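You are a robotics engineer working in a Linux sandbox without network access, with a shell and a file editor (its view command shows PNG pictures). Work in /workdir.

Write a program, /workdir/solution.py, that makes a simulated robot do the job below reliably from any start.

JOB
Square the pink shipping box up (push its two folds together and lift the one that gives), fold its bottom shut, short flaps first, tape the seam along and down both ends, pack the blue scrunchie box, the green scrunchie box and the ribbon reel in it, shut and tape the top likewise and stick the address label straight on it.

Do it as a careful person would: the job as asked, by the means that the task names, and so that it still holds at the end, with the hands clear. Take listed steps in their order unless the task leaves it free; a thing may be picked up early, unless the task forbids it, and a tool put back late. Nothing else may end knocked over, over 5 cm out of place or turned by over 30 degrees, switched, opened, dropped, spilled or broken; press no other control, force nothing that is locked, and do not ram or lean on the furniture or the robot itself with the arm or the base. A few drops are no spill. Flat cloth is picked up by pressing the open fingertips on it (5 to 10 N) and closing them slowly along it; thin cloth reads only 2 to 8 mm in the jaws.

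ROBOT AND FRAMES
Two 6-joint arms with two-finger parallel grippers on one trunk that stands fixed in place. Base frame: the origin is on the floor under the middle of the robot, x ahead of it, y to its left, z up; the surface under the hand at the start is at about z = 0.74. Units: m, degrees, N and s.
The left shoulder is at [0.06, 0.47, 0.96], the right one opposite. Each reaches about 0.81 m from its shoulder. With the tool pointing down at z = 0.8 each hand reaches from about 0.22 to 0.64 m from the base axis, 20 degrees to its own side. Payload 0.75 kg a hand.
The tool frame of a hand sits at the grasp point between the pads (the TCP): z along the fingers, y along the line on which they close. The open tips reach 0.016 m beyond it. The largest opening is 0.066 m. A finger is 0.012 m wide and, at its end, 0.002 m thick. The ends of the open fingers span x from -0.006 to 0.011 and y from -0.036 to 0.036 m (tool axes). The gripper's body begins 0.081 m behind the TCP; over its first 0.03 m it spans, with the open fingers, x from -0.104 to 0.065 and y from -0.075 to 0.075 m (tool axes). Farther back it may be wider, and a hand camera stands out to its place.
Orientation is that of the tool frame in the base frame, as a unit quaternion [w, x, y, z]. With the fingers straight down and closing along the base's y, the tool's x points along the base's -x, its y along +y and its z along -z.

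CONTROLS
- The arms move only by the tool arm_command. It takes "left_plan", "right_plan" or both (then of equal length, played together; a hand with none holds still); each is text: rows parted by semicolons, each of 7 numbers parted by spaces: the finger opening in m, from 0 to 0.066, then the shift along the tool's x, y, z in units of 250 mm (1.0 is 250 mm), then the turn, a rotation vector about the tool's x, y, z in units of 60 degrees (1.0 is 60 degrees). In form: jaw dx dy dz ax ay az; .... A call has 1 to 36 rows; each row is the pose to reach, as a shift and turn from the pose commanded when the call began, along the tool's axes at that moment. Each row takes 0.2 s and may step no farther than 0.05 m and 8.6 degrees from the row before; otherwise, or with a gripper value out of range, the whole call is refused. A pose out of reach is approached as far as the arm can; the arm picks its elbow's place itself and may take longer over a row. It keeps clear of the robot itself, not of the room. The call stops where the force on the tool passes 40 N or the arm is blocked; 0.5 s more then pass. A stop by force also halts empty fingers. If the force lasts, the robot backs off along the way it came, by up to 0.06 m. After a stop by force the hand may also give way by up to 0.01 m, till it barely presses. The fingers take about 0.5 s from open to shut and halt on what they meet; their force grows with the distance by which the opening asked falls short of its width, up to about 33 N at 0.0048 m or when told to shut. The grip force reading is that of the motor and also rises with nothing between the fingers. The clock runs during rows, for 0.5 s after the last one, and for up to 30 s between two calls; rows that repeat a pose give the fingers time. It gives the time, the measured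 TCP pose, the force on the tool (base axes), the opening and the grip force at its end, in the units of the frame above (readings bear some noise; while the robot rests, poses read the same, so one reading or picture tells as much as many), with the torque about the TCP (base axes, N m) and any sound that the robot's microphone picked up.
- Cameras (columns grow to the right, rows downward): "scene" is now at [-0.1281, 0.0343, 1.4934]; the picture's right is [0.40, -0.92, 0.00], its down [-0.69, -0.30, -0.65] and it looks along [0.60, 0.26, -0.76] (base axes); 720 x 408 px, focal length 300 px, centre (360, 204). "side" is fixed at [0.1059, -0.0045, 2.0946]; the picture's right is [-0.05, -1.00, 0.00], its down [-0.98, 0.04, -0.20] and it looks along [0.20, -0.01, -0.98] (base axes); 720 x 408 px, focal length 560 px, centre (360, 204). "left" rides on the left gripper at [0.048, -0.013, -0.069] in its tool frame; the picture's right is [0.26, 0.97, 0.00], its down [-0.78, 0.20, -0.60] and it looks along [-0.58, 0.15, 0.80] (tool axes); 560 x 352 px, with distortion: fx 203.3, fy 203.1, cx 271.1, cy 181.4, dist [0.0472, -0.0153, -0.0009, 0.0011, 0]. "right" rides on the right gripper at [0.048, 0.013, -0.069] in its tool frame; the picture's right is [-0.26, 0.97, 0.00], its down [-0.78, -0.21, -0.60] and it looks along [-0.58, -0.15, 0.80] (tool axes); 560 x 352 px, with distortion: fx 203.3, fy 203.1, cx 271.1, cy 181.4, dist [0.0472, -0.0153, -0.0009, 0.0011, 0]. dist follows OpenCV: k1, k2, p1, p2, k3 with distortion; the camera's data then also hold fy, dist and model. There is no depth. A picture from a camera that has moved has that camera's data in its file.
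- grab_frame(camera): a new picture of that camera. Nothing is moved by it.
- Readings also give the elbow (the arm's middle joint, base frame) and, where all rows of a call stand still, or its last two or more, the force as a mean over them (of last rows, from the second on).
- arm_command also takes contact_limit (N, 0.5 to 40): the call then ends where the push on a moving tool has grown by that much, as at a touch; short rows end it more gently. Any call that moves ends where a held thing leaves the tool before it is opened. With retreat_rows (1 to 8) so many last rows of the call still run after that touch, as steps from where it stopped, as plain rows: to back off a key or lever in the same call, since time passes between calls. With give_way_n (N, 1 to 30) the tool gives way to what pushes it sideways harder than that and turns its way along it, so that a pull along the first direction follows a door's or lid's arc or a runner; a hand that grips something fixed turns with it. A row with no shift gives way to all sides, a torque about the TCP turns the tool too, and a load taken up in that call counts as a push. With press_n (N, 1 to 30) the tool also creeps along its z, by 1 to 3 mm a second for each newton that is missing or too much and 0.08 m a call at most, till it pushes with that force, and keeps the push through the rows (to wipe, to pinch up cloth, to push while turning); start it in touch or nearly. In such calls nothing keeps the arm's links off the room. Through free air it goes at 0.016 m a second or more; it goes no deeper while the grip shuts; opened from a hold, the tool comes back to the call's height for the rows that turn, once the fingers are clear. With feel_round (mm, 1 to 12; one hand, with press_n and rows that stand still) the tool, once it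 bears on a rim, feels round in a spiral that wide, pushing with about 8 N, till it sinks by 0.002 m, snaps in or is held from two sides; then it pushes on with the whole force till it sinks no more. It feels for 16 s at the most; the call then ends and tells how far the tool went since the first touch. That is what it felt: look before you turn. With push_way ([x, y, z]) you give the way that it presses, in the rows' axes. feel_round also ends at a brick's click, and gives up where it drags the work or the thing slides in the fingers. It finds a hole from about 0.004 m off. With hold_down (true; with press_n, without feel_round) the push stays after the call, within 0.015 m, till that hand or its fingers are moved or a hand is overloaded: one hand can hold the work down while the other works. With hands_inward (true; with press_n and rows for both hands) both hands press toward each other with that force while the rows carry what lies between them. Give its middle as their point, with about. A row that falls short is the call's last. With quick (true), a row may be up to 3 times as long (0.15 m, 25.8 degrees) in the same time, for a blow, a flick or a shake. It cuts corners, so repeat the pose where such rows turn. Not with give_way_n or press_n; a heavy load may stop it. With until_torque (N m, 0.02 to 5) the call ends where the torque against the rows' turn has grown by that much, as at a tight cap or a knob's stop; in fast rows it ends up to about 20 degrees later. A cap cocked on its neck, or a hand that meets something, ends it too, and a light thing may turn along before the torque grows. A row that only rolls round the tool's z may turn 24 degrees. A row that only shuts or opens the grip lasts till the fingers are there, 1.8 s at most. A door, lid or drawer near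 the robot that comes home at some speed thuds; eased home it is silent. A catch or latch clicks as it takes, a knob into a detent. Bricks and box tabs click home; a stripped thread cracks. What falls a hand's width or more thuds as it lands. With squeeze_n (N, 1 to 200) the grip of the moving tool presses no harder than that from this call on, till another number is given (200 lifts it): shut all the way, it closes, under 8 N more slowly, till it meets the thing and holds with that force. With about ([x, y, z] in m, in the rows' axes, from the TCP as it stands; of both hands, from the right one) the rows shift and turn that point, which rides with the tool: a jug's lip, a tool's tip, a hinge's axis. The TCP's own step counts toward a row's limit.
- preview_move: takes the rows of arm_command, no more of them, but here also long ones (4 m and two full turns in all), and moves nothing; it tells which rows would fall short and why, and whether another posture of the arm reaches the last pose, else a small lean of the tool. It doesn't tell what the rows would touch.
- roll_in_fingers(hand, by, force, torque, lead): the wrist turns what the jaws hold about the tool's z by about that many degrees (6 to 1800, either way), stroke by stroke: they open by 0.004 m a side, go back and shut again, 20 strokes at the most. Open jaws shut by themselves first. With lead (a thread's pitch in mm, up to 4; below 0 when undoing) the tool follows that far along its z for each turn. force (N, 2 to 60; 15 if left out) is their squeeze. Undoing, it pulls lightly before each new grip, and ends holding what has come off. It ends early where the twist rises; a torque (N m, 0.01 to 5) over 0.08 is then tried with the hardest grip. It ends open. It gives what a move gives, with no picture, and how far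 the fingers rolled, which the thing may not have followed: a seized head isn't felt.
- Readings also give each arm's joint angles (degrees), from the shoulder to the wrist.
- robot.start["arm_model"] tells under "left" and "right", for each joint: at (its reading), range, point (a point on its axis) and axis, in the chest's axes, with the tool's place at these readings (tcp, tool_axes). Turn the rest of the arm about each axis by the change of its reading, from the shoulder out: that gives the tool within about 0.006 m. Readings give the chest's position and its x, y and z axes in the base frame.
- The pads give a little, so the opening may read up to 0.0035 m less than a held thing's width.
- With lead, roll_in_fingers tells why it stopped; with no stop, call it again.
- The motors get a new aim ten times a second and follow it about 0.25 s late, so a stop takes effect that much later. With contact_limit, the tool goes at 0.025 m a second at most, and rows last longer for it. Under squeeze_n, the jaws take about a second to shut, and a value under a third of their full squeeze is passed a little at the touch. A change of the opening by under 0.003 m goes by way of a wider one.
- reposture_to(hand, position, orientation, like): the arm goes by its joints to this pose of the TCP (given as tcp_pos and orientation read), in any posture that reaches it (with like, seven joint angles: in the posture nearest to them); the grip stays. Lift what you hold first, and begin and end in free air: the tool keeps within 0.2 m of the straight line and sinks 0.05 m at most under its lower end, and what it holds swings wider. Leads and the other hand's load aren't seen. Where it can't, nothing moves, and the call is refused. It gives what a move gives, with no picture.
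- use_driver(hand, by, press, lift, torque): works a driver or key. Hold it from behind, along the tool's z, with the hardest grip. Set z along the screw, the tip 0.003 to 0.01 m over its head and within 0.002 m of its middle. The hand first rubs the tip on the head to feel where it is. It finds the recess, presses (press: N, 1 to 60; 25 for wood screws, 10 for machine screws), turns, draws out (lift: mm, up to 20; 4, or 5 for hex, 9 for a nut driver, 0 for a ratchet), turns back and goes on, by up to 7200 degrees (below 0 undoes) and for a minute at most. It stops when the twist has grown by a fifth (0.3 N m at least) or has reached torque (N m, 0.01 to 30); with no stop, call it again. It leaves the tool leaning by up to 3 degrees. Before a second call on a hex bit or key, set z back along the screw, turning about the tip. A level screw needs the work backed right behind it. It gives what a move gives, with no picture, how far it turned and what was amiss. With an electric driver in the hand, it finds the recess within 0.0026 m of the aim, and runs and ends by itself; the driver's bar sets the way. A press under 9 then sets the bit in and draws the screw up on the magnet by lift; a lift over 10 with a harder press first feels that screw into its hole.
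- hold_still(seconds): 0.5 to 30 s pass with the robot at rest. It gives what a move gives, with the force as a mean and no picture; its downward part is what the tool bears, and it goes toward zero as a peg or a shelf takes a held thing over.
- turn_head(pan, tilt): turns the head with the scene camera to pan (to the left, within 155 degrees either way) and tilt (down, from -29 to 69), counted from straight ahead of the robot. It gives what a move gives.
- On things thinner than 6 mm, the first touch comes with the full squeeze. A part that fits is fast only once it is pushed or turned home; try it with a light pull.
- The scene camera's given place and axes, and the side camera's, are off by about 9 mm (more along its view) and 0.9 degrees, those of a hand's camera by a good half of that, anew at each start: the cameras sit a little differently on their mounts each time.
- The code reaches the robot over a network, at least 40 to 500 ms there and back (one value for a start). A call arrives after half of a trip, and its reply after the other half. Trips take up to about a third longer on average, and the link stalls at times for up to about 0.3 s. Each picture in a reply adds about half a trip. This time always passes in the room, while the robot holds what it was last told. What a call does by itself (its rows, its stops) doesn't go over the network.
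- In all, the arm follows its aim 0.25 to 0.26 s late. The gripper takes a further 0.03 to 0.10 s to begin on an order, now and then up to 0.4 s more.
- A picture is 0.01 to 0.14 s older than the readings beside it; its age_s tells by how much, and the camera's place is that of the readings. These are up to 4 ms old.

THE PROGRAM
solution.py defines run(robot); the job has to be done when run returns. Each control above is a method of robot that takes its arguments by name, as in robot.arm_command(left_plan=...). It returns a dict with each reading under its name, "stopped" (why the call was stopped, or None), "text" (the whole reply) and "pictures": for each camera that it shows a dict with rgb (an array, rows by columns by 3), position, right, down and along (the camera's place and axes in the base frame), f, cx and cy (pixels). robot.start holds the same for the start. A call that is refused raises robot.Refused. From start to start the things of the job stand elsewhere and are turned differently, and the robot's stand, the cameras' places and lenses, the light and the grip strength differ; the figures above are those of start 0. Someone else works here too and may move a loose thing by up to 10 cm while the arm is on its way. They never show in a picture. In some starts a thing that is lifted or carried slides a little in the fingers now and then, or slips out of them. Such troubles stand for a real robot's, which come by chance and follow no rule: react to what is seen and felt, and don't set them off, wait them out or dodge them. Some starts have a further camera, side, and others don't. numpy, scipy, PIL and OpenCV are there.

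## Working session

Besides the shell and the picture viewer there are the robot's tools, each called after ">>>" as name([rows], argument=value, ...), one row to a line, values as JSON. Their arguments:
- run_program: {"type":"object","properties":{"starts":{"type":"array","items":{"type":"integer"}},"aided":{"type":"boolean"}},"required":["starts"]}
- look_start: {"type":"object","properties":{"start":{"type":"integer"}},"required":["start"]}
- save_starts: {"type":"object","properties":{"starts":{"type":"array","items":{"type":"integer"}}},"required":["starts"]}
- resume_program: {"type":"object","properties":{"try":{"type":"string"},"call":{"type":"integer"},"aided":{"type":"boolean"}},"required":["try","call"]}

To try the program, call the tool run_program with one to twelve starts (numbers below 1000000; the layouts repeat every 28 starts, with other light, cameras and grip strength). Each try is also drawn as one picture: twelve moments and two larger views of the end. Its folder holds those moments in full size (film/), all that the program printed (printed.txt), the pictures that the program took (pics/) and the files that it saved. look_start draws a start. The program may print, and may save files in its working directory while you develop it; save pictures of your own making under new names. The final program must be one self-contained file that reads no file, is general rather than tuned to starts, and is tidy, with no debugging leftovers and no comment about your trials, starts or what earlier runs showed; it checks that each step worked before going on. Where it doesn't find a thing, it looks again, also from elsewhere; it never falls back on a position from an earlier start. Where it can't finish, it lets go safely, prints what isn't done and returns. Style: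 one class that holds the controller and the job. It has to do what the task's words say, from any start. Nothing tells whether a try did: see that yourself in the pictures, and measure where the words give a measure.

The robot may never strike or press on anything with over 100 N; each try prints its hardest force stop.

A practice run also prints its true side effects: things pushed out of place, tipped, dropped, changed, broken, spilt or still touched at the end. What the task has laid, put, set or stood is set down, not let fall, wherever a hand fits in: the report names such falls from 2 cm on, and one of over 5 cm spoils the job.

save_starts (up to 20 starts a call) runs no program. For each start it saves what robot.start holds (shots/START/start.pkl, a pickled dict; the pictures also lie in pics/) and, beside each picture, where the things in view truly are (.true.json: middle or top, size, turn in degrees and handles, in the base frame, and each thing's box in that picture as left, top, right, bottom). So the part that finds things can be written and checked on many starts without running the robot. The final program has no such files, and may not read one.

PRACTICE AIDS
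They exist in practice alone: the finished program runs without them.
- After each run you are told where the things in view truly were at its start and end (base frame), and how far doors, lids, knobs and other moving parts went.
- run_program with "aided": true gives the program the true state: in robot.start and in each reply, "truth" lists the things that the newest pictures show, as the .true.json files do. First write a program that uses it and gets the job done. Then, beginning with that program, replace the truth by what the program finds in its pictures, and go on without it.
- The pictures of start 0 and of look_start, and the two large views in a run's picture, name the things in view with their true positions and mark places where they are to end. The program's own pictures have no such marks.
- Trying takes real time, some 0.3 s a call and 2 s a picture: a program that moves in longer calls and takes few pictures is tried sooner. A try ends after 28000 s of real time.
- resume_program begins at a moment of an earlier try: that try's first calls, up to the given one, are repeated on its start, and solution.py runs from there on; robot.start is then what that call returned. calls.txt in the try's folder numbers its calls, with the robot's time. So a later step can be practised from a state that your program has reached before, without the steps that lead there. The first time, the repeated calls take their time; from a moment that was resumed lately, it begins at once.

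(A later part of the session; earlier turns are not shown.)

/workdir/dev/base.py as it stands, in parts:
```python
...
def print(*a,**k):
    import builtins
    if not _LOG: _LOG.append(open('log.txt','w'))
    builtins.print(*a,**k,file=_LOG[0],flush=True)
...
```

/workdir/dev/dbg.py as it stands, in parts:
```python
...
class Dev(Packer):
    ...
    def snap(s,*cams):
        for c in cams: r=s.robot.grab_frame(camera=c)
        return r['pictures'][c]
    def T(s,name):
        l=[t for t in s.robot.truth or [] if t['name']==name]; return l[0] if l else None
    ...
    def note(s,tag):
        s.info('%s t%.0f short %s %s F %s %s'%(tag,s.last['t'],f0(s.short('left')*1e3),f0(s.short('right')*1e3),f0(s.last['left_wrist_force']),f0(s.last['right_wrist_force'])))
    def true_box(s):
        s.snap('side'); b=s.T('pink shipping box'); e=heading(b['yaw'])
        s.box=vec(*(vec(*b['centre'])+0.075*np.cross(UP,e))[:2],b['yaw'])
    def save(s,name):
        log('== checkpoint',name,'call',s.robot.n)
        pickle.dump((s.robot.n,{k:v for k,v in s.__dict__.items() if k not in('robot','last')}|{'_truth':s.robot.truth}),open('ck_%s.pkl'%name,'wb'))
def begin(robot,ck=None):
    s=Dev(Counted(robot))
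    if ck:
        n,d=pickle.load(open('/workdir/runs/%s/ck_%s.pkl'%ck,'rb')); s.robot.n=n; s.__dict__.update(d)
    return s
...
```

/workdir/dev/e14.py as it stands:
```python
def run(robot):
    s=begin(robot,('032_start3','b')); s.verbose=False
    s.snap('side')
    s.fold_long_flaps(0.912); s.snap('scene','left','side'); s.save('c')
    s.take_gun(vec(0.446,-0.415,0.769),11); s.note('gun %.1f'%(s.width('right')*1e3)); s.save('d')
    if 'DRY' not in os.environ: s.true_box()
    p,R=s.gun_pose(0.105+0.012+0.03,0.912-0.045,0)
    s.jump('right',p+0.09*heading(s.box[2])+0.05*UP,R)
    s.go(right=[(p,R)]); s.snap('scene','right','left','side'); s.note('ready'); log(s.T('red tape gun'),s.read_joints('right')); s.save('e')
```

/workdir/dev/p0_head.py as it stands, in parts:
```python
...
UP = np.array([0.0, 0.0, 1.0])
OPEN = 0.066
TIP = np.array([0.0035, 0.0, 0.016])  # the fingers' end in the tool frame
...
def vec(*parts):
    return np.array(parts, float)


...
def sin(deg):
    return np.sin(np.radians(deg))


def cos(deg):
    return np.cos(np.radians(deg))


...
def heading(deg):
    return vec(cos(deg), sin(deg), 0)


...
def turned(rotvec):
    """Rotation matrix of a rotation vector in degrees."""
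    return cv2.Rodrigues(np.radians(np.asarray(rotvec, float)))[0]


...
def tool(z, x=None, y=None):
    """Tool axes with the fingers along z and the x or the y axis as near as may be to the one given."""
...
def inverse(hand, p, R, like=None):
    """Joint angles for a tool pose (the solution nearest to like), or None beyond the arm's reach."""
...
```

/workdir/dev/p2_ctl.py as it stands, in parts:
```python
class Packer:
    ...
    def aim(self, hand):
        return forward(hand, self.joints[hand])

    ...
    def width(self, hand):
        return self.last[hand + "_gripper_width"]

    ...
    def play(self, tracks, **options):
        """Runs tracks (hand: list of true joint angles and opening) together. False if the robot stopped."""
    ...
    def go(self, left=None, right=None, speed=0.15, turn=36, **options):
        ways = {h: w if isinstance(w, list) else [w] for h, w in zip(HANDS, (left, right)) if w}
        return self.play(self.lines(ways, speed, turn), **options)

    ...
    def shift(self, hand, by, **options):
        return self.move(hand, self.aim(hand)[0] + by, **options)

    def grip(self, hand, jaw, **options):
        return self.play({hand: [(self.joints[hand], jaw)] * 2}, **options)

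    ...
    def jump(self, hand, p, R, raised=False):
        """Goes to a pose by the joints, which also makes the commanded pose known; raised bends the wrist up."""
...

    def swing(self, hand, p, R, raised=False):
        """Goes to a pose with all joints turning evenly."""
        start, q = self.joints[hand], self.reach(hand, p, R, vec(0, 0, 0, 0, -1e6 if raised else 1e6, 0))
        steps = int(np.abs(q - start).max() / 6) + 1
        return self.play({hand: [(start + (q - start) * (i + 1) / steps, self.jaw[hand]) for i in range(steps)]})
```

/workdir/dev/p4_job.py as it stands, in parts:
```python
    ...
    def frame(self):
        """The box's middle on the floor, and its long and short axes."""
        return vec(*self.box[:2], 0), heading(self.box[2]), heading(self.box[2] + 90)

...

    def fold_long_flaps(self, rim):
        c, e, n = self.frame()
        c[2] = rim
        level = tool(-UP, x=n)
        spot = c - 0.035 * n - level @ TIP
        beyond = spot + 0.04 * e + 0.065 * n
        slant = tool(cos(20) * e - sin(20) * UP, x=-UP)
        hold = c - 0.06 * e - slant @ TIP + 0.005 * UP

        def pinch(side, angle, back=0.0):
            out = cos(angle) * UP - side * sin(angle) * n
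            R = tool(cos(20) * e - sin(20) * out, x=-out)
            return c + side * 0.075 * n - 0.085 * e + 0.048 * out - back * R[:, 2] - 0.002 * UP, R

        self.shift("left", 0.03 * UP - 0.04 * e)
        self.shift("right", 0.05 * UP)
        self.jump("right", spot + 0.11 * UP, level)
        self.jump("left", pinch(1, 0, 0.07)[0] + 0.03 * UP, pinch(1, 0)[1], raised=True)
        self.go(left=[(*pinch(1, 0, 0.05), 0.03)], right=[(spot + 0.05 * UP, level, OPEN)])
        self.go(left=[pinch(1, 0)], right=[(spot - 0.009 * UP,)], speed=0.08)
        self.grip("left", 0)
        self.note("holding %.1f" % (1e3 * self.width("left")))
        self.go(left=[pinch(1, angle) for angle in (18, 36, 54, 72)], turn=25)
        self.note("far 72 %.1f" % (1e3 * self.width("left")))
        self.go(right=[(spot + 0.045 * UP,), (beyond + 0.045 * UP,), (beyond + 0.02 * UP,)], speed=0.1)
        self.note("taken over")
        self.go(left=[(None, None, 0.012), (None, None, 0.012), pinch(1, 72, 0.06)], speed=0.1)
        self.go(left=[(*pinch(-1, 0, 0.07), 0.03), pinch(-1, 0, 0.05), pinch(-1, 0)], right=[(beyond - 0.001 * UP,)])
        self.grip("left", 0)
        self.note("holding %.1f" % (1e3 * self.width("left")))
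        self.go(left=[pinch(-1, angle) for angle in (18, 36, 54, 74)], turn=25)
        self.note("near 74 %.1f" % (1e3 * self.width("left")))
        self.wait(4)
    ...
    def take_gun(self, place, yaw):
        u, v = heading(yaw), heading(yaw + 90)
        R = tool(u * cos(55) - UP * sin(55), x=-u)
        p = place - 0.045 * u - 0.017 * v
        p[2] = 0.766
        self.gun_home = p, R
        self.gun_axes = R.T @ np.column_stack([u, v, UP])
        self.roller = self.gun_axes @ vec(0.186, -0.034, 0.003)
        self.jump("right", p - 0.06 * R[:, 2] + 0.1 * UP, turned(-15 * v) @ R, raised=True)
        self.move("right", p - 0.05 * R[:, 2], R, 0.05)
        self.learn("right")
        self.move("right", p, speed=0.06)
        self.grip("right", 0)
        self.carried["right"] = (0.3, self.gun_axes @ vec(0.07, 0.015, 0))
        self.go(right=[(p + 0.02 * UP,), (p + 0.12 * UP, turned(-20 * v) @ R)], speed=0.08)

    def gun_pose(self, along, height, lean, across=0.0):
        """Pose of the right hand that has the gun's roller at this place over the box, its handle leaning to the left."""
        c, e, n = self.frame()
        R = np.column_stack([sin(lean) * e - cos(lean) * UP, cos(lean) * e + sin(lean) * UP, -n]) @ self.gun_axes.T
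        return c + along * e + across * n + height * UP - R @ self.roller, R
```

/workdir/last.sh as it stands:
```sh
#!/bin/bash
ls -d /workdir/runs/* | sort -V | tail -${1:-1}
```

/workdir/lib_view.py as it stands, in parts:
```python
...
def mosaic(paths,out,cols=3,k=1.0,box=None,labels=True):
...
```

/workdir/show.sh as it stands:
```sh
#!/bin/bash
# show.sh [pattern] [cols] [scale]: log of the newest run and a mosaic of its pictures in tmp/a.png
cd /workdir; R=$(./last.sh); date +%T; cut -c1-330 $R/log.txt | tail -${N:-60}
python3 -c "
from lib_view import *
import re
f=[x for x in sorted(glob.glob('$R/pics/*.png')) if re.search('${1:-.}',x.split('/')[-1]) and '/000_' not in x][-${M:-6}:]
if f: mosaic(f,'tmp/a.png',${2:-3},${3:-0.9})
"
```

View /workdir/tmp/a.png

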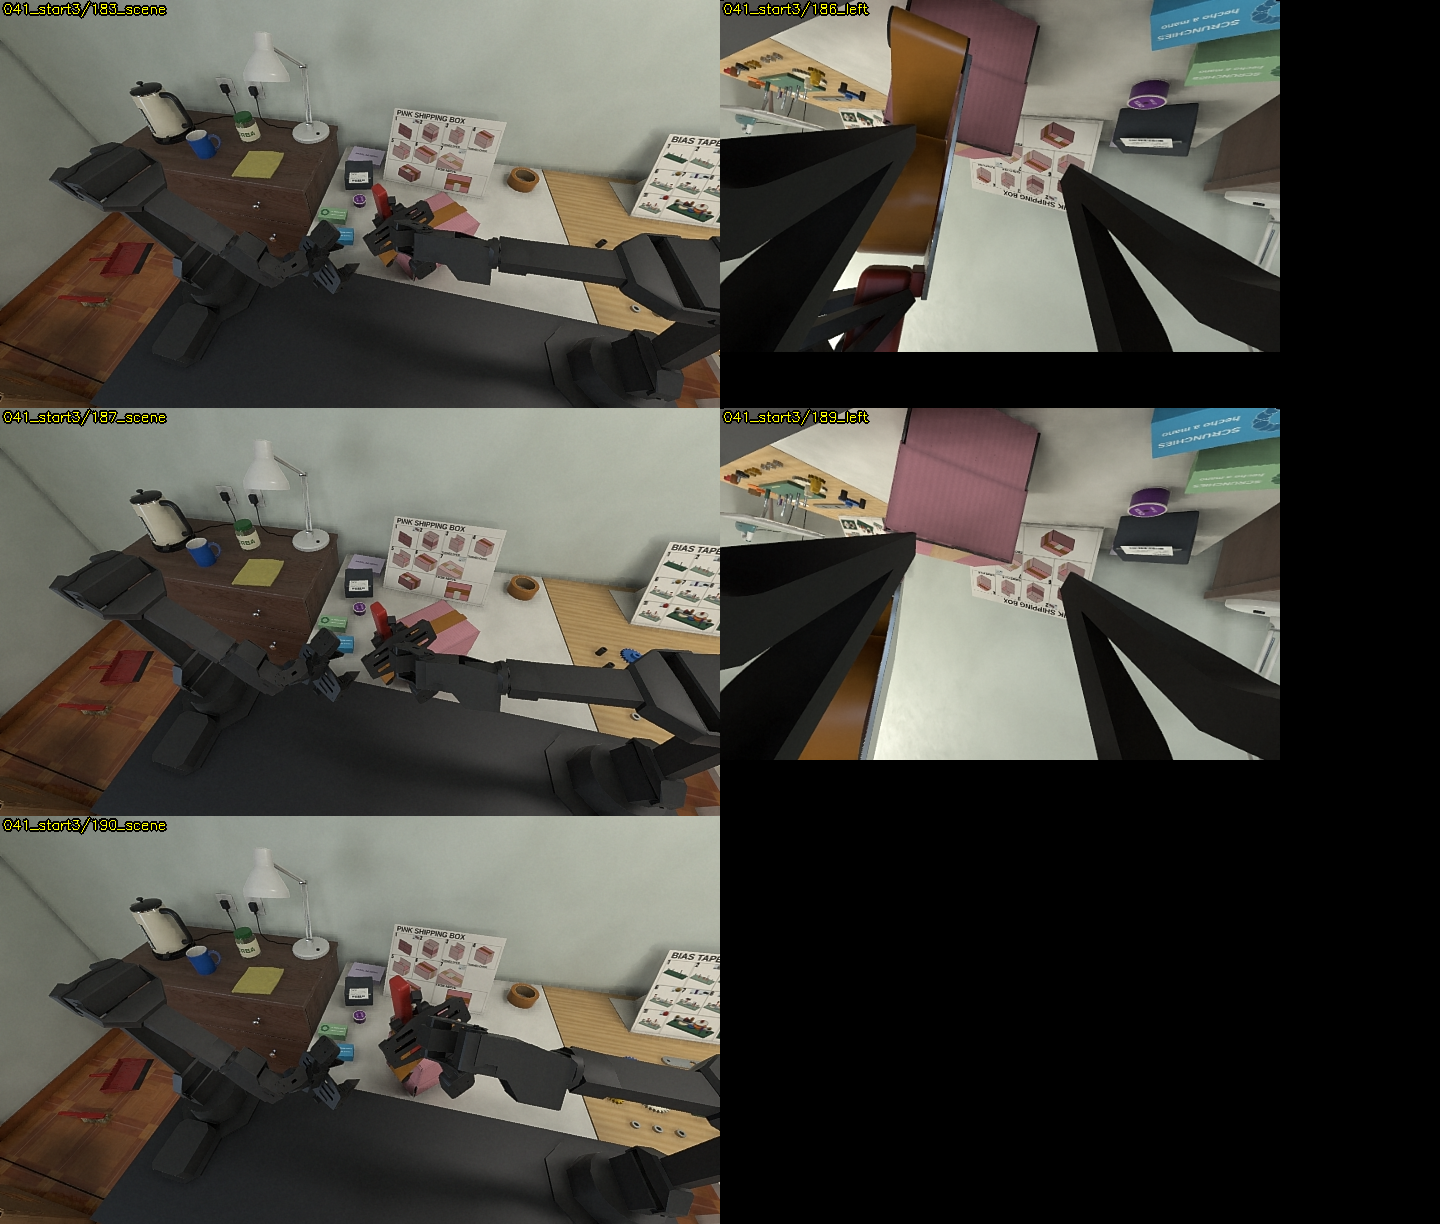

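```bash
cd /workdir && R=$(./last.sh); python3 -c "
from lib_view import *
import cv2,numpy as np
a=cv2.imread('$R/pics/189_left.png')[100:180,160:320][::-1,::-1]; b=cv2.imread('runs/040_start3/pics/169_left.png')[50:170,150:310][::-1,::-1]
c=cv2.imread('runs/040_start3/pics/170_scene.png')[230:290,370:450]
f=lambda x,k:cv2.resize(x,None,fx=k,fy=k,interpolation=cv2.INTER_CUBIC)
cv2.imwrite('tmp/a.png',np.vstack([f(a,5),np.hstack([f(b,2.5),f(c,5)])]))"; ls $R/film | tail -4
```

```text
08_227s.png
09_232s.png
10_232s.png
11_232s.png
```

View /workdir/tmp/a.png

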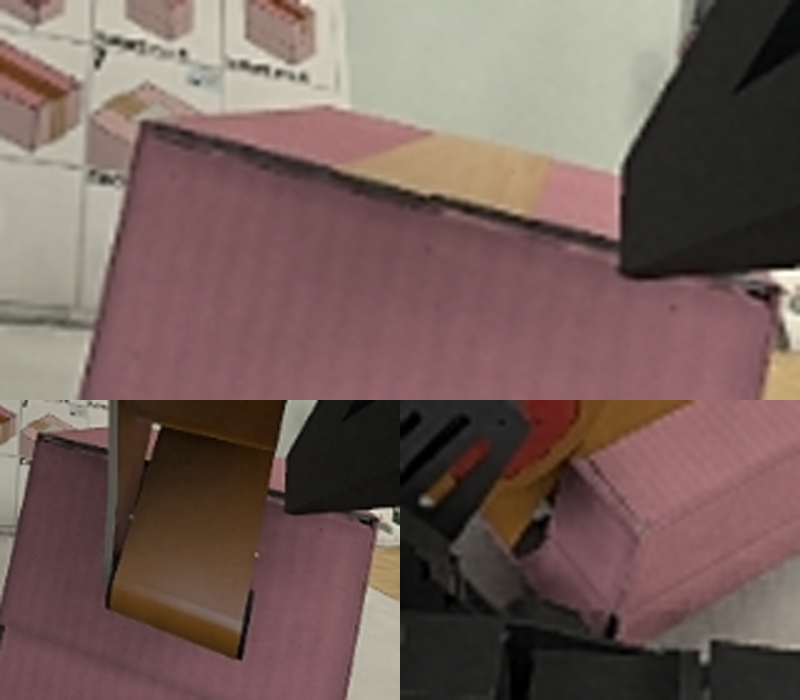

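```bash
cd /workdir/dev
cat > t3.py <<'E'
exec(open('p0_head.py').read())
import sys
def gun(pitch,flip=1):
    u,v=heading(0),heading(90); R=tool(u*cos(pitch)-UP*sin(pitch),x=-u*flip); A=R.T@np.column_stack([u,v,UP]); return A,A@vec(.186,-.034,.003)
A,ro=gun(52)
def path(yaw,cx,cy,rim,l0):
    P=np.array(((.13,-.05,l0),(.112,0,l0),(.1,.012,l0+10),(0,.012,40),(-.105,.012,58),(-.117,-.05,60)))
    P=np.array([a+(b-a)*t for a,b in zip(P,P[1:]) for t in(0,.25,.5,.75)]+[P[-1]])
    c=vec(cx,cy,rim); e=heading(yaw); n=heading(yaw+90); best=(-99,None)
    for like in(vec(0,0,0,0,1e6,0),vec(0,0,0,0,-1e6,0)):
        Q=[];q=like
        for al,h,lean in P:
            R=np.column_stack([sin(lean) * e - cos(lean) * UP, cos(lean) * e + sin(lean) * UP, -n]) @ A.T
            q=inverse('right',c+al*e+h*UP-R@ro,R,q)
            if q is None: return best
            Q.append(q)
        Q=np.array(Q); m=[Q[:,2].min()-25,(40-np.abs(np.diff(Q,axis=0)).max()),115-Q[:,4].max(),175-np.abs(Q[:,5]).max(),175-np.abs(Q[:,3]).max(),np.abs(Q[:,4]).min()+5]
        if min(m)>best[0]: best=(min(m),np.round(m),Q[[0,4,8,-1]].round())
    return best
for rim in(.915,.839):
 print(rim)
 for cy in(-.05,-.08,-.11,-.14,-.17,-.2,-.23):
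  res=[]
  for yaw in range(-95,-20,5):
   for cx in(.33,.35,.37,.39,.41):
    for l0 in(-10,0,8):
     b=path(yaw,cx,cy,rim,l0)
     if b[0]>-99: res.append((round(b[0]),yaw,cx,cy,l0,b[1]))
  res.sort(key=lambda r:-r[0]); print('  ',res[:3])
E
time python3 t3.py
```

```text
0.915
   [(3, -45, 0.33, -0.05, 8, array([ 16.,  24., 136., 135.,   3.,  26.])), (-2, -45, 0.35, -0.05, 8, array([ 17.,  25., 136., 136.,  -2.,  26.]))]
   [(11, -50, 0.33, -0.08, 8, array([ 16.,  24., 136., 132.,  11.,  26.])), (6, -50, 0.35, -0.08, 8, array([ 18.,  25., 136., 133.,   6.,  26.])), (1, -50, 0.37, -0.08, 8, array([ 19.,  26., 136., 135.,   1.,  26.]))]
   [(16, -55, 0.33, -0.11, 8, array([ 18.,  24., 137., 128.,  16.,  27.])), (12, -55, 0.35, -0.11, 8, array([ 19.,  25., 136., 130.,  12.,  26.])), (7, -55, 0.37, -0.11, 8, array([ 20.,  25., 136., 132.,   7.,  26.]))]
   [(20, -60, 0.33, -0.14, 8, array([ 20.,  24., 139., 126.,  20.,  29.])), (16, -60, 0.35, -0.14, 8, array([ 21.,  25., 137., 127.,  16.,  27.])), (13, -60, 0.37, -0.14, 8, array([ 21.,  25., 136., 129.,  13.,  26.]))]
   [(23, -65, 0.33, -0.17, 8, array([ 23.,  25., 141., 123.,  23.,  31.])), (20, -65, 0.35, -0.17, 8, array([ 23.,  25., 139., 125.,  20.,  29.])), (17, -65, 0.37, -0.17, 8, array([ 23.,  25., 138., 127.,  17.,  28.]))]
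   [(25, -70, 0.33, -0.2, 8, array([ 26.,  25., 143., 121.,  25.,  33.])), (22, -70, 0.35, -0.2, 8, array([ 26.,  25., 141., 123.,  22.,  31.])), (19, -70, 0.37, -0.2, 8, array([ 25.,  26., 139., 124.,  19.,  29.]))]
   [(26, -75, 0.33, -0.23, 8, array([ 30.,  26., 146., 119.,  26.,  36.])), (23, -75, 0.35, -0.23, 8, array([ 29.,  26., 143., 121.,  23.,  33.])), (21, -75, 0.37, -0.23, 8, array([ 28.,  26., 141., 122.,  21.,  31.]))]
0.839
   [(12, -45, 0.33, -0.05, 8, array([ 20.,  26., 122., 120.,  14.,  12.])), (4, -45, 0.35, -0.05, 8, array([ 22.,  26., 122., 122.,   4.,  12.])), (-1, -50, 0.41, -0.05, 8, array([ -1.,  21.,  32.,  -1., 103.,  15.]))]
   [(13, -50, 0.33, -0.08, 8, array([ 21.,  25.,  28.,  19., 103.,  13.])), (12, -50, 0.35, -0.08, 8, array([ 22.,  26., 122., 119.,  17.,  12.])), (11, -50, 0.37, -0.08, 8, array([ 24.,  26., 122., 120.,  11.,  12.]))]
   [(14, -55, 0.33, -0.11, 8, array([ 22.,  25.,  25.,  28., 104.,  14.])), (13, -55, 0.35, -0.11, 8, array([ 23.,  26.,  27.,  21., 103.,  13.])), (12, -55, 0.37, -0.11, 8, array([ 24.,  26.,  29.,  14., 103.,  12.]))]
   [(16, -60, 0.33, -0.14, 8, array([ 24.,  25.,  22.,  35., 105.,  16.])), (15, -60, 0.35, -0.14, 8, array([ 25.,  26.,  24.,  29., 104.,  15.])), (13, -60, 0.37, -0.14, 8, array([ 25.,  26.,  26.,  23., 104.,  13.]))]
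   [(19, -65, 0.33, -0.17, 8, array([ 27.,  25.,  20.,  38., 106.,  19.])), (16, -65, 0.35, -0.17, 8, array([ 27.,  26.,  22.,  34., 105.,  16.])), (15, -65, 0.37, -0.17, 8, array([ 27.,  26.,  24.,  29., 104.,  15.]))]
   [(21, -70, 0.33, -0.2, 8, array([ 30.,  26., 131., 107.,  40.,  21.])), (18, -70, 0.35, -0.2, 8, array([ 30.,  26.,  20.,  38., 106.,  18.])), (16, -75, 0.33, -0.2, 8, array([ 16.,  22., 139., 100.,  47.,  29.]))]
   [(23, -75, 0.33, -0.23, 8, array([ 33.,  26., 133., 105.,  40.,  23.])), (21, -80, 0.33, -0.23, 8, array([ 21.,  24., 141., 102.,  46.,  31.])), (20, -80, 0.35, -0.23, 8, array([ 20.,  23., 138., 102.,  46.,  28.]))]
real	0m6.597s
user	0m6.526s
sys	0m0.104s
```

```bash
cd /workdir/dev && python3 - <<'E'
s=open('p4_job.py').read()
s=s.replace('''    def fold_long_flaps(self, rim):
        c, e, n = self.frame()
        c[2] = rim
        level = tool(-UP, x=n)
        spot = c - 0.035 * n - level @ TIP
        beyond = spot + 0.04 * e + 0.065 * n
        slant = tool(cos(20) * e - sin(20) * UP, x=-UP)
        hold = c - 0.06 * e - slant @ TIP + 0.005 * UP

        def pinch(side, angle, back=0.0):
            out = cos(angle) * UP - side * sin(angle) * n
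            R = tool(cos(20) * e - sin(20) * out, x=-out)
            return c + side * 0.075 * n - 0.085 * e + 0.048 * out - back * R[:, 2] - 0.002 * UP, R

        self.shift("left", 0.03 * UP - 0.04 * e)
        self.shift("right", 0.05 * UP)
        self.jump("right", spot + 0.11 * UP, level)
        self.jump("left", pinch(1, 0, 0.07)[0] + 0.03 * UP, pinch(1, 0)[1], raised=True)
        self.go(left=[(*pinch(1, 0, 0.05), 0.03)], right=[(spot + 0.05 * UP, level, OPEN)])
        self.go(left=[pinch(1, 0)], right=[(spot - 0.009 * UP,)], speed=0.08)
        self.grip("left", 0)
''','''    def fold_long_flaps(self, rim):
        def pinch(side, angle, back=0.0):
            c, e, n = self.frame()
            out = cos(angle) * UP - side * sin(angle) * n
            R = tool(cos(20) * e - sin(20) * out, x=-out)
            return c + side * 0.075 * n - 0.085 * e + 0.048 * out - back * R[:, 2] + (rim - 0.002) * UP, R

        self.shift("left", 0.03 * UP - 0.04 * self.frame()[1])
        self.shift("right", 0.07 * UP)
        self.jump("left", pinch(1, 0, 0.07)[0] + 0.03 * UP, pinch(1, 0)[1], raised=True)
        self.go(left=[(*pinch(1, 0, 0.05), 0.03), pinch(1, 0)], speed=0.08)
        self.grip("left", 0)
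        self.box = vec(0.36, -0.15, -62)
        c, e, n = self.frame()
        c[2] = rim
        level = tool(-UP, x=n)
        spot = c - 0.035 * n - level @ TIP
        beyond = spot + 0.04 * e + 0.065 * n
        slant = tool(cos(20) * e - sin(20) * UP, x=-UP)
        hold = c - 0.06 * e - slant @ TIP + 0.005 * UP
        self.go(left=[pinch(1, 0)], speed=0.06)
        self.note("moved")
        self.jump("right", spot + 0.11 * UP, level)
        self.go(right=[(spot + 0.05 * UP, level, OPEN), (spot - 0.009 * UP,)], speed=0.08)
''')
s=s.replace("self.gun_axes = R.T @ np.column_stack([u, v, UP])","self.gun_axes = R.T @ turned(3 * v) @ np.column_stack([u, v, UP])")
s+='''
    def tape_seam(self, rim):
        c, e, n = self.frame()
        top, end, press = rim + 0.003, 0.1055, 0.007
        reach = 0.012 - press

        def corner(side, angle, lean):
            return self.gun_pose(side * (end + reach * cos(angle)), top + reach * sin(angle), lean)

        self.swing("right", *self.gun_pose(0.24, 0.98, 8))
        self.go(right=[self.gun_pose(0.15, top - 0.03, 8), self.gun_pose(end + 0.025, top - 0.05, 8)], speed=0.1)
        self.note("ready")
        self.save("e")
        self.go(right=self.gun_pose(end + reach, top - 0.05, 8), speed=0.03)
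        self.note("on wall")
        self.go(right=corner(1, 0, 8), speed=0.03)
        self.note("up")
        self.go(right=[corner(1, 45, 12), corner(1, 90, 18), self.gun_pose(0.03, top + reach, 32)], speed=0.04)
        self.note("on top")
        slant = tool(0.5 * e - 0.5 * n - 0.7 * UP, x=-UP)
        spot = c - 0.02 * e + 0.056 * n + top * UP - slant @ TIP
        self.go(left=[(self.aim("left")[0] + 0.025 * UP,), (spot + 0.03 * UP - 0.03 * e + 0.01 * n, slant, 0.0), (spot + 0.015 * UP,)])
        self.go(left=(spot - 0.012 * UP,), speed=0.05)
        self.note("anchored")
        self.go(right=[self.gun_pose(-0.04, top + reach, 45), corner(-1, 90, 60)], speed=0.04)
        self.note("edge")
        self.save("f")
        self.go(right=[corner(-1, 45, 61), corner(-1, 0, 62), self.gun_pose(-end - reach, top - 0.05, 62)], speed=0.03)
        self.note("down")
        self.save("g")
        self.go(right=self.gun_pose(-end - 0.016, top - 0.05, 40), speed=0.03, turn=20)
        self.note("tilted")
        self.go(right=[self.gun_pose(-end - 0.04, top - 0.04, 40), self.gun_pose(-end - 0.04, top + 0.08, 30)], speed=0.06)
        self.note("away")
'''
open('p4_job.py','w').write(s)
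open('e14.py','w').write('''def run(robot):
    s=begin(robot,('032_start3','b')); s.verbose=False
    s.snap('side')
    s.fold_long_flaps(0.912); s.save('c')
    s.take_gun(vec(0.446,-0.415,0.769),11); s.note('gun %.1f'%(s.width('right')*1e3)); s.save('d')
    if 'DRY' not in os.environ: s.true_box()
    s.tape_seam(0.912)
    s.swing('right',*s.gun_pose(0.24,0.98,8))
    s.shift('left',0.1*UP); s.snap('scene','side'); s.save('h')
''')
E
../mk.sh p0_head.py p2_ctl.py p4_job.py dbg.py e14.py; python3 dry.py 032_start3 b | tail -8
```

```text
Traceback (most recent call last):
  File "/workdir/dev/dry.py", line 30, in <module>
    m=M(); G['run'](m); print('dry ok, t %.0f'%m.t)
           ~~~~~~~~^^^
  File "../solution.py", line 514, in run
    s.tape_seam(0.912)
    ~~~~~~~~~~~^^^^^^^
  File "../solution.py", line 424, in tape_seam
    self.go(right=[self.gun_pose(0.15, top - 0.03, 8), self.gun_pose(end + 0.025, top - 0.05, 8)], speed=0.1)
    ~~~~~~~^^^^^^^^^^^^^^^^^^^^^^^^^^^^^^^^^^^^^^^^^^^^^^^^^^^^^^^^^^^^^^^^^^^^^^^^^^^^^^^^^^^^^^^^^^^^^^^^^^
  File "../solution.py", line 265, in go
    return self.play(self.lines(ways, speed, turn), **options)
                     ~~~~~~~~~~^^^^^^^^^^^^^^^^^^^
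  File "../solution.py", line 258, in lines
    q[hand] = self.reach(hand, *blend(now[hand], goal[hand], i / steps), q[hand])
              ~~~~~~~~~~^^^^^^^^^^^^^^^^^^^^^^^^^^^^^^^^^^^^^^^^^^^^^^^^^^^^^^^^^
  File "../solution.py", line 197, in reach
    raise Failed(f"the {hand} hand cannot reach {np.round(p, 3)}")
<run_path>.Failed: the right hand cannot reach [ 0.443 -0.299  1.087]
```

```bash
cd /workdir/dev && python3 - <<'E'
s=open('p2_ctl.py').read()
s=s[:s.index('    def swing')]+'''    def swing(self, hand, *postures):
        """Goes through these joint angles with all joints turning evenly."""
        track, start = [], self.joints[hand]
        for q in postures:
            steps = int((np.abs(q - start) / (4, 4, 4, 7, 6, 7)).max()) + 1
            track += [(start + (q - start) * (i + 1) / steps, self.jaw[hand]) for i in range(steps)]
            start = q
        return self.play({hand: track})
'''
open('p2_ctl.py','w').write(s)
s=open('p4_job.py').read()
s=s.replace('''        self.swing("right", *self.gun_pose(0.24, 0.98, 8))
        self.go(right=[self.gun_pose(0.15, top - 0.03, 8), self.gun_pose(end + 0.025, top - 0.05, 8)], speed=0.1)
''','''        lifted = self.joints["right"]
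        above = self.reach("right", *self.gun_pose(end + 0.028, 0.97, 8))
        aside = vec(lifted[0], *above[1:])
        self.swing("right", aside, above)
        self.go(right=self.gun_pose(end + 0.028, top - 0.05, 8), speed=0.1)
''')
s+='''        self.swing("right", above, aside, lifted)
'''
s=s.replace('''self.gun_pose(-end - 0.04, top + 0.08, 30)], speed=0.06)
        self.note("away")''','''self.gun_pose(-end - 0.04, top + 0.08, 40), self.gun_pose(-0.05, 1.0, 25)], speed=0.06)
        self.note("away")''')
open('p4_job.py','w').write(s)
s=open('e14.py').read().replace("    s.swing('right',*s.gun_pose(0.24,0.98,8))\n",""); open('e14.py','w').write(s)
E
../mk.sh p0_head.py p2_ctl.py p4_job.py dbg.py e14.py; python3 dry.py 032_start3 b | tail -8
```

```text
JOINT JUMP left [ 66.  26.  99.   9. -18.  -9.] [ 63.  25.  97. -22. -14.  16.]
JOINT JUMP left [ 63.  25.  97. -22. -14.  16.] [ 60.  28.  94. -64. -13.  53.]
JOINT JUMP left [ 60.  28.  94. -64. -13.  53.] [ 57.  29.  90. -95. -19.  80.]Traceback (most recent call last):
  File "/workdir/dev/dry.py", line 30, in <module>
    m=M(); G['run'](m); print('dry ok, t %.0f'%m.t)
           ~~~~~~~~^^^
  File "../solution.py", line 522, in run
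    s.shift('left',0.1*UP); s.snap('scene','side'); s.save('h')
    ~~~~~~~^^^^^^^^^^^^^^^
  File "../solution.py", line 271, in shift
    return self.move(hand, self.aim(hand)[0] + by, **options)
           ~~~~~~~~~^^^^^^^^^^^^^^^^^^^^^^^^^^^^^^^^^^^^^^^^^
  File "../solution.py", line 268, in move
    return self.go(**{hand: (p, R, jaw)}, **options)
           ~~~~~~~^^^^^^^^^^^^^^^^^^^^^^^^^^^^^^^^^^
  File "../solution.py", line 265, in go
    return self.play(self.lines(ways, speed, turn), **options)
                     ~~~~~~~~~~^^^^^^^^^^^^^^^^^^^
  File "../solution.py", line 258, in lines
    q[hand] = self.reach(hand, *blend(now[hand], goal[hand], i / steps), q[hand])
              ~~~~~~~~~~^^^^^^^^^^^^^^^^^^^^^^^^^^^^^^^^^^^^^^^^^^^^^^^^^^^^^^^^^
  File "../solution.py", line 197, in reach
    raise Failed(f"the {hand} hand cannot reach {np.round(p, 3)}")
<run_path>.Failed: the left hand cannot reach [ 0.403 -0.098  1.017]
```

```bash
cd /workdir/dev && python3 - <<'E'
s=open('p4_job.py').read()
s=s.replace('''        self.go(left=[(self.aim("left")[0] + 0.025 * UP,), (spot + 0.03 * UP - 0.03 * e + 0.01 * n, slant, 0.0), (spot + 0.015 * UP,)])
        self.go(left=(spot - 0.012 * UP,), speed=0.05)
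''','''        self.shift("left", 0.045 * UP)
        self.swing("left", self.reach("left", spot + 0.05 * UP - 0.03 * e + 0.02 * n, slant))
        self.go(left=[(spot + 0.02 * UP, slant, 0.0), (spot - 0.012 * UP,)], speed=0.05)
''')
open('p4_job.py','w').write(s)
s=open('e14.py').read().replace("s.shift('left',0.1*UP)","s.shift('left',0.08*UP+vec(0,0.1,0))"); open('e14.py','w').write(s)
E
../mk.sh p0_head.py p2_ctl.py p4_job.py dbg.py e14.py; python3 dry.py 032_start3 b | tail -8
```

```text
dry ok, t 99
```

>>> resume_program(try="032_start3", call=77, aided=true)

```text
start 3: the program crashed; ended at 225 s after 37 calls; force stops 0; side effects: order box back bottom is still touched; order gun is still touched; picture: runs/042_start3/film.png
truly, at the start (base frame, m): pink shipping box middle [0.402, 0.024, 0.742], turned -85.0 degrees; scrunchie box middle [0.341, 0.204, 0.757], turned -80.0 degrees; pink shipping box inside top [0.36, 0.02, 0.818], turned -85.0 degrees; scrunchie box middle [0.426, 0.267, 0.757], turned -85.0 degrees; ribbon reel middle [0.524, 0.184, 0.753], turned -153.0 degrees; address label middle [0.596, 0.204, 0.816], turned -77.0 degrees; pink shipping box left bottom flap middle [0.317, 0.047, 0.748], turned to 0.0 degrees (shut 90.0, open 0.0); pink shipping box front bottom flap middle [0.316, 0.017, 0.742], turned to 0.0 degrees (shut 90.0, open 0.0); pink shipping box back bottom flap middle [0.328, -0.133, 0.751], turned to 0.0 degrees (shut 90.0, open 0.0); pink shipping box left wall middle [0.399, 0.054, 0.748], turned to 2.0 degrees (shut 90.0, open 0.0); pink shipping box back wall middle [0.414, -0.126, 0.751], turned to 178.0 degrees (shut 90.0, open 0.0); pink shipping box left top flap middle [0.481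, 0.06, 0.748], turned to 0.0 degrees (shut 90.0, open 0.0); pink shipping box front top flap middle [0.488, 0.031, 0.742], turned to 0.0 degrees (shut 90.0, open 0.0); pink shipping box back top flap middle [0.5, -0.119, 0.751], turned to 0.0 degrees (shut 90.0, open 0.0); label feeder middle [0.647, 0.216, 0.777], turned -77.0 degrees; yellow rag middle [0.543, 0.608, 0.863], its own corners [[0.454, 0.68, 0.863], [0.472, 0.523, 0.863], [0.628, 0.538, 0.866], [0.611, 0.694, 0.863]], 100% lying open
truly, at the end (base frame, m): pink shipping box middle [0.27, -0.144, 0.864], turned -61.0 degrees; scrunchie box middle [0.338, 0.217, 0.757], turned -80.0 degrees; pink shipping box inside top [0.336, -0.106, 0.906], turned -61.0 degrees; scrunchie box middle [0.426, 0.267, 0.757], turned -85.0 degrees; ribbon reel middle [0.524, 0.184, 0.753], turned -153.0 degrees; address label middle [0.596, 0.204, 0.816], turned -77.0 degrees; pink shipping box back bottom flap middle [0.373, -0.092, 0.912], turned to 90.3 degrees (shut 90.0, open 0.0); pink shipping box right bottom flap middle [0.373, -0.168, 0.908], turned to 90.0 degrees (shut 90.0, open 0.0); pink shipping box back wall middle [0.406, -0.073, 0.864], turned to 92.3 degrees (shut 90.0, open 0.0); red tape gun middle [0.279, -0.005, 1.041], turned -65.0 degrees; pink shipping box front bottom flap middle [0.303, -0.125, 0.912], turned to 90.3 degrees (shut 90.0, open 0.0); pink shipping box left bottom flap middle [0.303, -0.049, 0.908], turned to 90.0 degrees (shut 90.0, open 0.0); pink shipping box right wall middle [0.391, -0.202, 0.864], turned to 87.7 degrees (shut 90.0, open 0.0); pink shipping box left wall middle [0.286, -0.015, 0.864], turned to 87.7 degrees (shut 90.0, open 0.0); pink shipping box back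 top flap middle [0.406, -0.073, 0.778], turned to 0.1 degrees (shut 90.0, open 0.0); pink shipping box right top flap middle [0.391, -0.202, 0.781], turned to -1.2 degrees (shut 90.0, open 0.0)
truly, parts that move: pink shipping box left bottom flap turns from 90 (shut) to 0 (open) degrees: 0 at the start, 0 to 97.3 on the way, 90 at the end; pink shipping box front bottom flap turns from 90 (shut) to 0 (open) degrees: 0 at the start, -0.3 to 90.3 on the way, 90.3 at the end; pink shipping box back bottom flap turns from 90 (shut) to 0 (open) degrees: 0 at the start, -0.6 to 90.3 on the way, 90.3 at the end; pink shipping box left wall turns from 90 (shut) to 0 (open) degrees: 2 at the start, 2 to 89.1 on the way, 87.7 at the end; pink shipping box back wall turns from 90 (shut) to 0 (open) degrees: 178 at the start, 90.9 to 178 on the way, 92.3 at the end; pink shipping box left top flap turns from 90 (shut) to 0 (open) degrees: 0 at the start, -0.7 to 0 on the way, -0.6 at the end; pink shipping box front top flap turns from 90 (shut) to 0 (open) degrees: 0 at the start, 0 to 0.9 on the way, 0.8 at the end; pink shipping box back top flap turns from 90 (shut) to 0 (open) degrees: 0 at the start, -0.4 to 3.2 on the way, 0.1 at the end
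Traceback (most recent call last):
  File "solution.py", line 522, in run
    s.tape_seam(0.912)
    ~~~~~~~~~~~^^^^^^^
  File "solution.py", line 453, in tape_seam
    self.go(right=[self.gun_pose(-end - 0.04, top - 0.04, 40), self.gun_pose(-end - 0.04, top + 0.08, 40), self.gun_pose(-0.05, 1.0, 25)], speed=0.06)
    ~~~~~~~^^^^^^^^^^^^^^^^^^^^^^^^^^^^^^^^^^^^^^^^^^^^^^^^^^^^^^^^^^^^^^^^^^^^^^^^^^^^^^^^^^^^^^^^^^^^^^^^^^^^^^^^^^^^^^^^^^^^^^^^^^^^^^^^^^^^^^^^^^^
  File "solution.py", line 265, in go
    return self.play(self.lines(ways, speed, turn), **options)
                     ~~~~~~~~~~^^^^^^^^^^^^^^^^^^^
  File "solution.py", line 258, in lines
    q[hand] = self.reach(hand, *blend(now[hand], goal[hand], i / steps), q[hand])
              ~~~~~~~~~~^^^^^^^^^^^^^^^^^^^^^^^^^^^^^^^^^^^^^^^^^^^^^^^^^^^^^^^^^
  File "solution.py", line 197, in reach
    raise Failed(f"the {hand} hand cannot reach {np.round(p, 3)}")
<run_path>.Failed: the right hand cannot reach [0.247 0.064 1.159]
```

```bash
cd /workdir && M=2 ./show.sh . 2 1.0 | sed 's/red tape gun/G/; s/[A-Z][tb]=[-0-9.]*t//' | cut -c1-230
```

```text
13:37:56
    moved t135 short [0 2 -0] [1 0 1] F [-5 8 1] [-7 -6 -2] BOX [0.287 -0.184 0.864] yaw -62.0 tilt 90 Bb=-0.2 Fb=-0.3 Lb=75.3 Rb=74.6 Bt=-0.4 Ft=0.7 Lt=-0.7 Lw=87.3
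    holding 2.3 t140 short [1 1 -0] [-0 0 2] F [-4 7 2] [1 2 6] BOX [0.288 -0.185 0.864] yaw -62.0 tilt 90 Fb=-0.3 Lb=95.7 Rb=95.2 Ft=0.6 Lt=-0.7 Rt=-1.3 Lw=87.4
    far 72 2.6 t144 short [6 2 7] [-0 -1 1] F [-2 11 10] [1 0 4] BOX [0.287 -0.186 0.864] yaw -63.0 tilt 90 Bb=67.3 Fb=-0.3 Lb=97.3 Rb=96.6 Ft=0.8 Lt=-0.7 Rt=-1.3 Lw=87.5
    taken over t147 short [3 -0 7] [-0 0 2] F [-1 7 8] [2 3 9] BOX [0.283 -0.188 0.864] yaw -63.0 tilt 90 Bb=67 Fb=-0.3 Lb=91.7 Rb=89.1 Bt=-0.3 Lt=-0.7 Rt=-1.3 Lw=87.7
    holding 2.3 t154 short [-0 -1 -0] [1 1 5] F [-5 10 1] [2 2 8] BOX [0.287 -0.185 0.864] yaw -64.0 tilt 90 Bb=89.3 Fb=0.6 Lb=89.6 Rb=89.7 Bt=2.6 Lt=-0.6 Rt=-1.3 Lw=89.1
    near 74 3.4 t158 short [-9 -4 11] [1 0 5] F [-8 6 13] [2 1 10] BOX [0.286 -0.184 0.864] yaw -63.0 tilt 90 Bb=90.3 Fb=63.3 Lb=90.9 Rb=90 Bt=1.3 Lt=-0.6 Rt=-1.3 Lw=87.7
    let go t166 short [1 -2 2] [1 0 5] F [3 -9 -4] [0 -1 10] BOX [0.287 -0.183 0.864] yaw -63.0 tilt 90 Bb=90.3 Fb=34.7 Lb=90 Rb=90 Bt=1.6 Lt=-0.6 Rt=-1.3 Lw=87.4
    held t171 short [1 -3 15] [1 0 5] F [0 -4 10] [1 1 10] BOX [0.286 -0.183 0.864] yaw -63.0 tilt 90 Bb=90.3 Fb=87.3 Lb=90 Rb=90 Bt=1.5 Lt=-0.6 Rt=-1.3 Lw=87.4
    alone t173 short [2 -2 14] [0 -0 2] F [0 -3 11] [11 7 1] BOX [0.286 -0.184 0.864] yaw -63.0 tilt 90 Bb=88.9 Fb=88.2 Lb=89.7 Rb=89.7 Bt=1 Ft=0.9 Lt=-0.6 Lw=87.4
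== checkpoint c call 97
    gun 21.8 t184 short [2 -2 14] [-1 1 -2] F [-0 0 10] [10 -1 -10] BOX [0.286 -0.184 0.864] yaw -63.0 tilt 90 G [0.443, -0.413, 0.9] yaw 10.0 tilt 17 Bb=88.9 Fb=88.5 Lb=89.7 Rb=89.7 Bt=1 Ft=0.9 Lt=-0.6 Lw=87.4
== checkpoint d call 102
    ready t194 short [2 -2 14] [1 -0 -3] F [0 1 9] [1 0 2] BOX [0.286 -0.184 0.864] yaw -63.0 tilt 90 G [0.429, -0.294, 1.002] yaw -62.0 tilt 90 Bb=88.9 Fb=88.6 Lb=89.7 Rb=89.7 Bt=1 Ft=0.9 Lt=-0.6 Lw=87.4
== checkpoint e call 105
    on wall t196 short [2 -2 14] [4 -7 -5] F [-1 1 9] [-3 -9 -6] BOX [0.286 -0.183 0.864] yaw -63.0 tilt 90 G [0.423, -0.282, 1.001] yaw -64.0 tilt 90 Bb=88.9 Fb=88.6 Lb=89.7 Rb=89.7 Bt=1 Ft=0.8 Lt=-0.6 Lw=87.4
    up t199 short [2 -2 14] [3 -4 -4] F [-0 -0 10] [2 -2 -11] BOX [0.288 -0.182 0.864] yaw -62.0 tilt 90 G [0.423, -0.28, 1.051] yaw -64.0 tilt 90 Bb=89 Fb=88.8 Lb=89.7 Rb=89.7 Bt=1 Ft=0.8 Lt=-0.6 Lw=87.4
   >> heard: rip, rip
    on top t204 short [2 -2 13] [6 -5 2] F [-1 2 8] [-1 -13 -2] BOX [0.271 -0.143 0.864] yaw -61.0 tilt 90 G [0.362, -0.157, 1.067] yaw -60.0 tilt 92 Bb=90.1 Fb=90.1 Lb=89.8 Rb=89.8 Ft=0.8 Lt=-0.6 Lw=87.9
    anchored t212 short [2 -4 18] [4 -2 4] F [12 -12 16] [-2 -6 0] BOX [0.270 -0.144 0.864] yaw -61.0 tilt 90 G [0.359, -0.153, 1.068] yaw -61.0 tilt 91 Bb=90.3 Fb=90.3 Lb=90 Rb=90 Bt=0.2 Rt=-1.2 Lw=87.7
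   >> heard: rip, rip, rip
    edge t218 short [2 -4 18] [2 -2 0] F [7 -8 13] [2 -23 -4] BOX [0.270 -0.144 0.864] yaw -61.0 tilt 90 G [0.263, 0.025, 1.033] yaw -62.0 tilt 91 Bb=90.3 Fb=90.3 Lb=90 Rb=90 Bt=0.2 Rt=-1.2 Lw=87.7
== checkpoint f call 112
   >> heard: snap, rip, rip
    down t222 short [2 -4 18] [2 0 13] F [5 -3 12] [1 7 10] BOX [0.270 -0.144 0.864] yaw -61.0 tilt 90 G [0.259, 0.035, 1.001] yaw -64.0 tilt 83 Bb=90.3 Fb=90.3 Lb=90 Rb=90 Rt=-1.2 Lw=87.7
== checkpoint g call 113
    tilted t225 short [1 -4 18] [1 -2 24] F [4 -3 12] [-0 16 9] BOX [0.270 -0.144 0.864] yaw -61.0 tilt 90 G [0.279, -0.005, 1.041] yaw -65.0 tilt 81 Bb=90.3 Fb=90.3 Lb=90 Rb=90 Rt=-1.2 Lw=87.7
```

View /workdir/tmp/a.png

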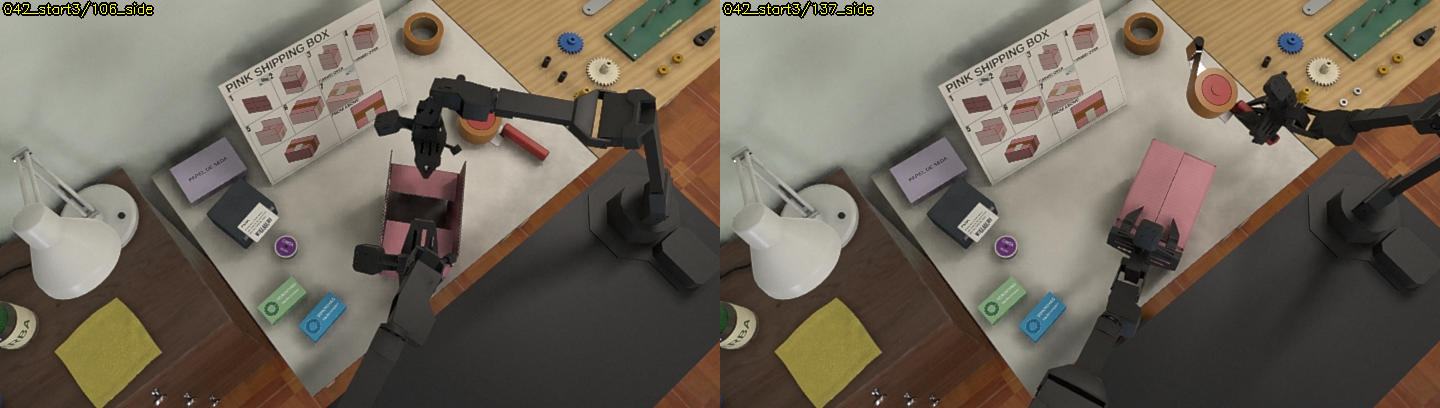

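```bash
cd /workdir && R=$(./last.sh); ls $R/film; python3 -c "
from lib_view import *
f=sorted(glob.glob('$R/film/*.png'))[-6:]; import cv2; print(cv2.imread(f[0]).shape); mosaic(f,'tmp/a.png',3,2.2,(340,130,550,320))"
```

```text
00_122s.png
01_129s.png
02_138s.png
03_147s.png
04_158s.png
05_168s.png
06_168s.png
07_178s.png
08_192s.png
09_204s.png
10_218s.png
11_225s.png
(400, 640, 3)
```

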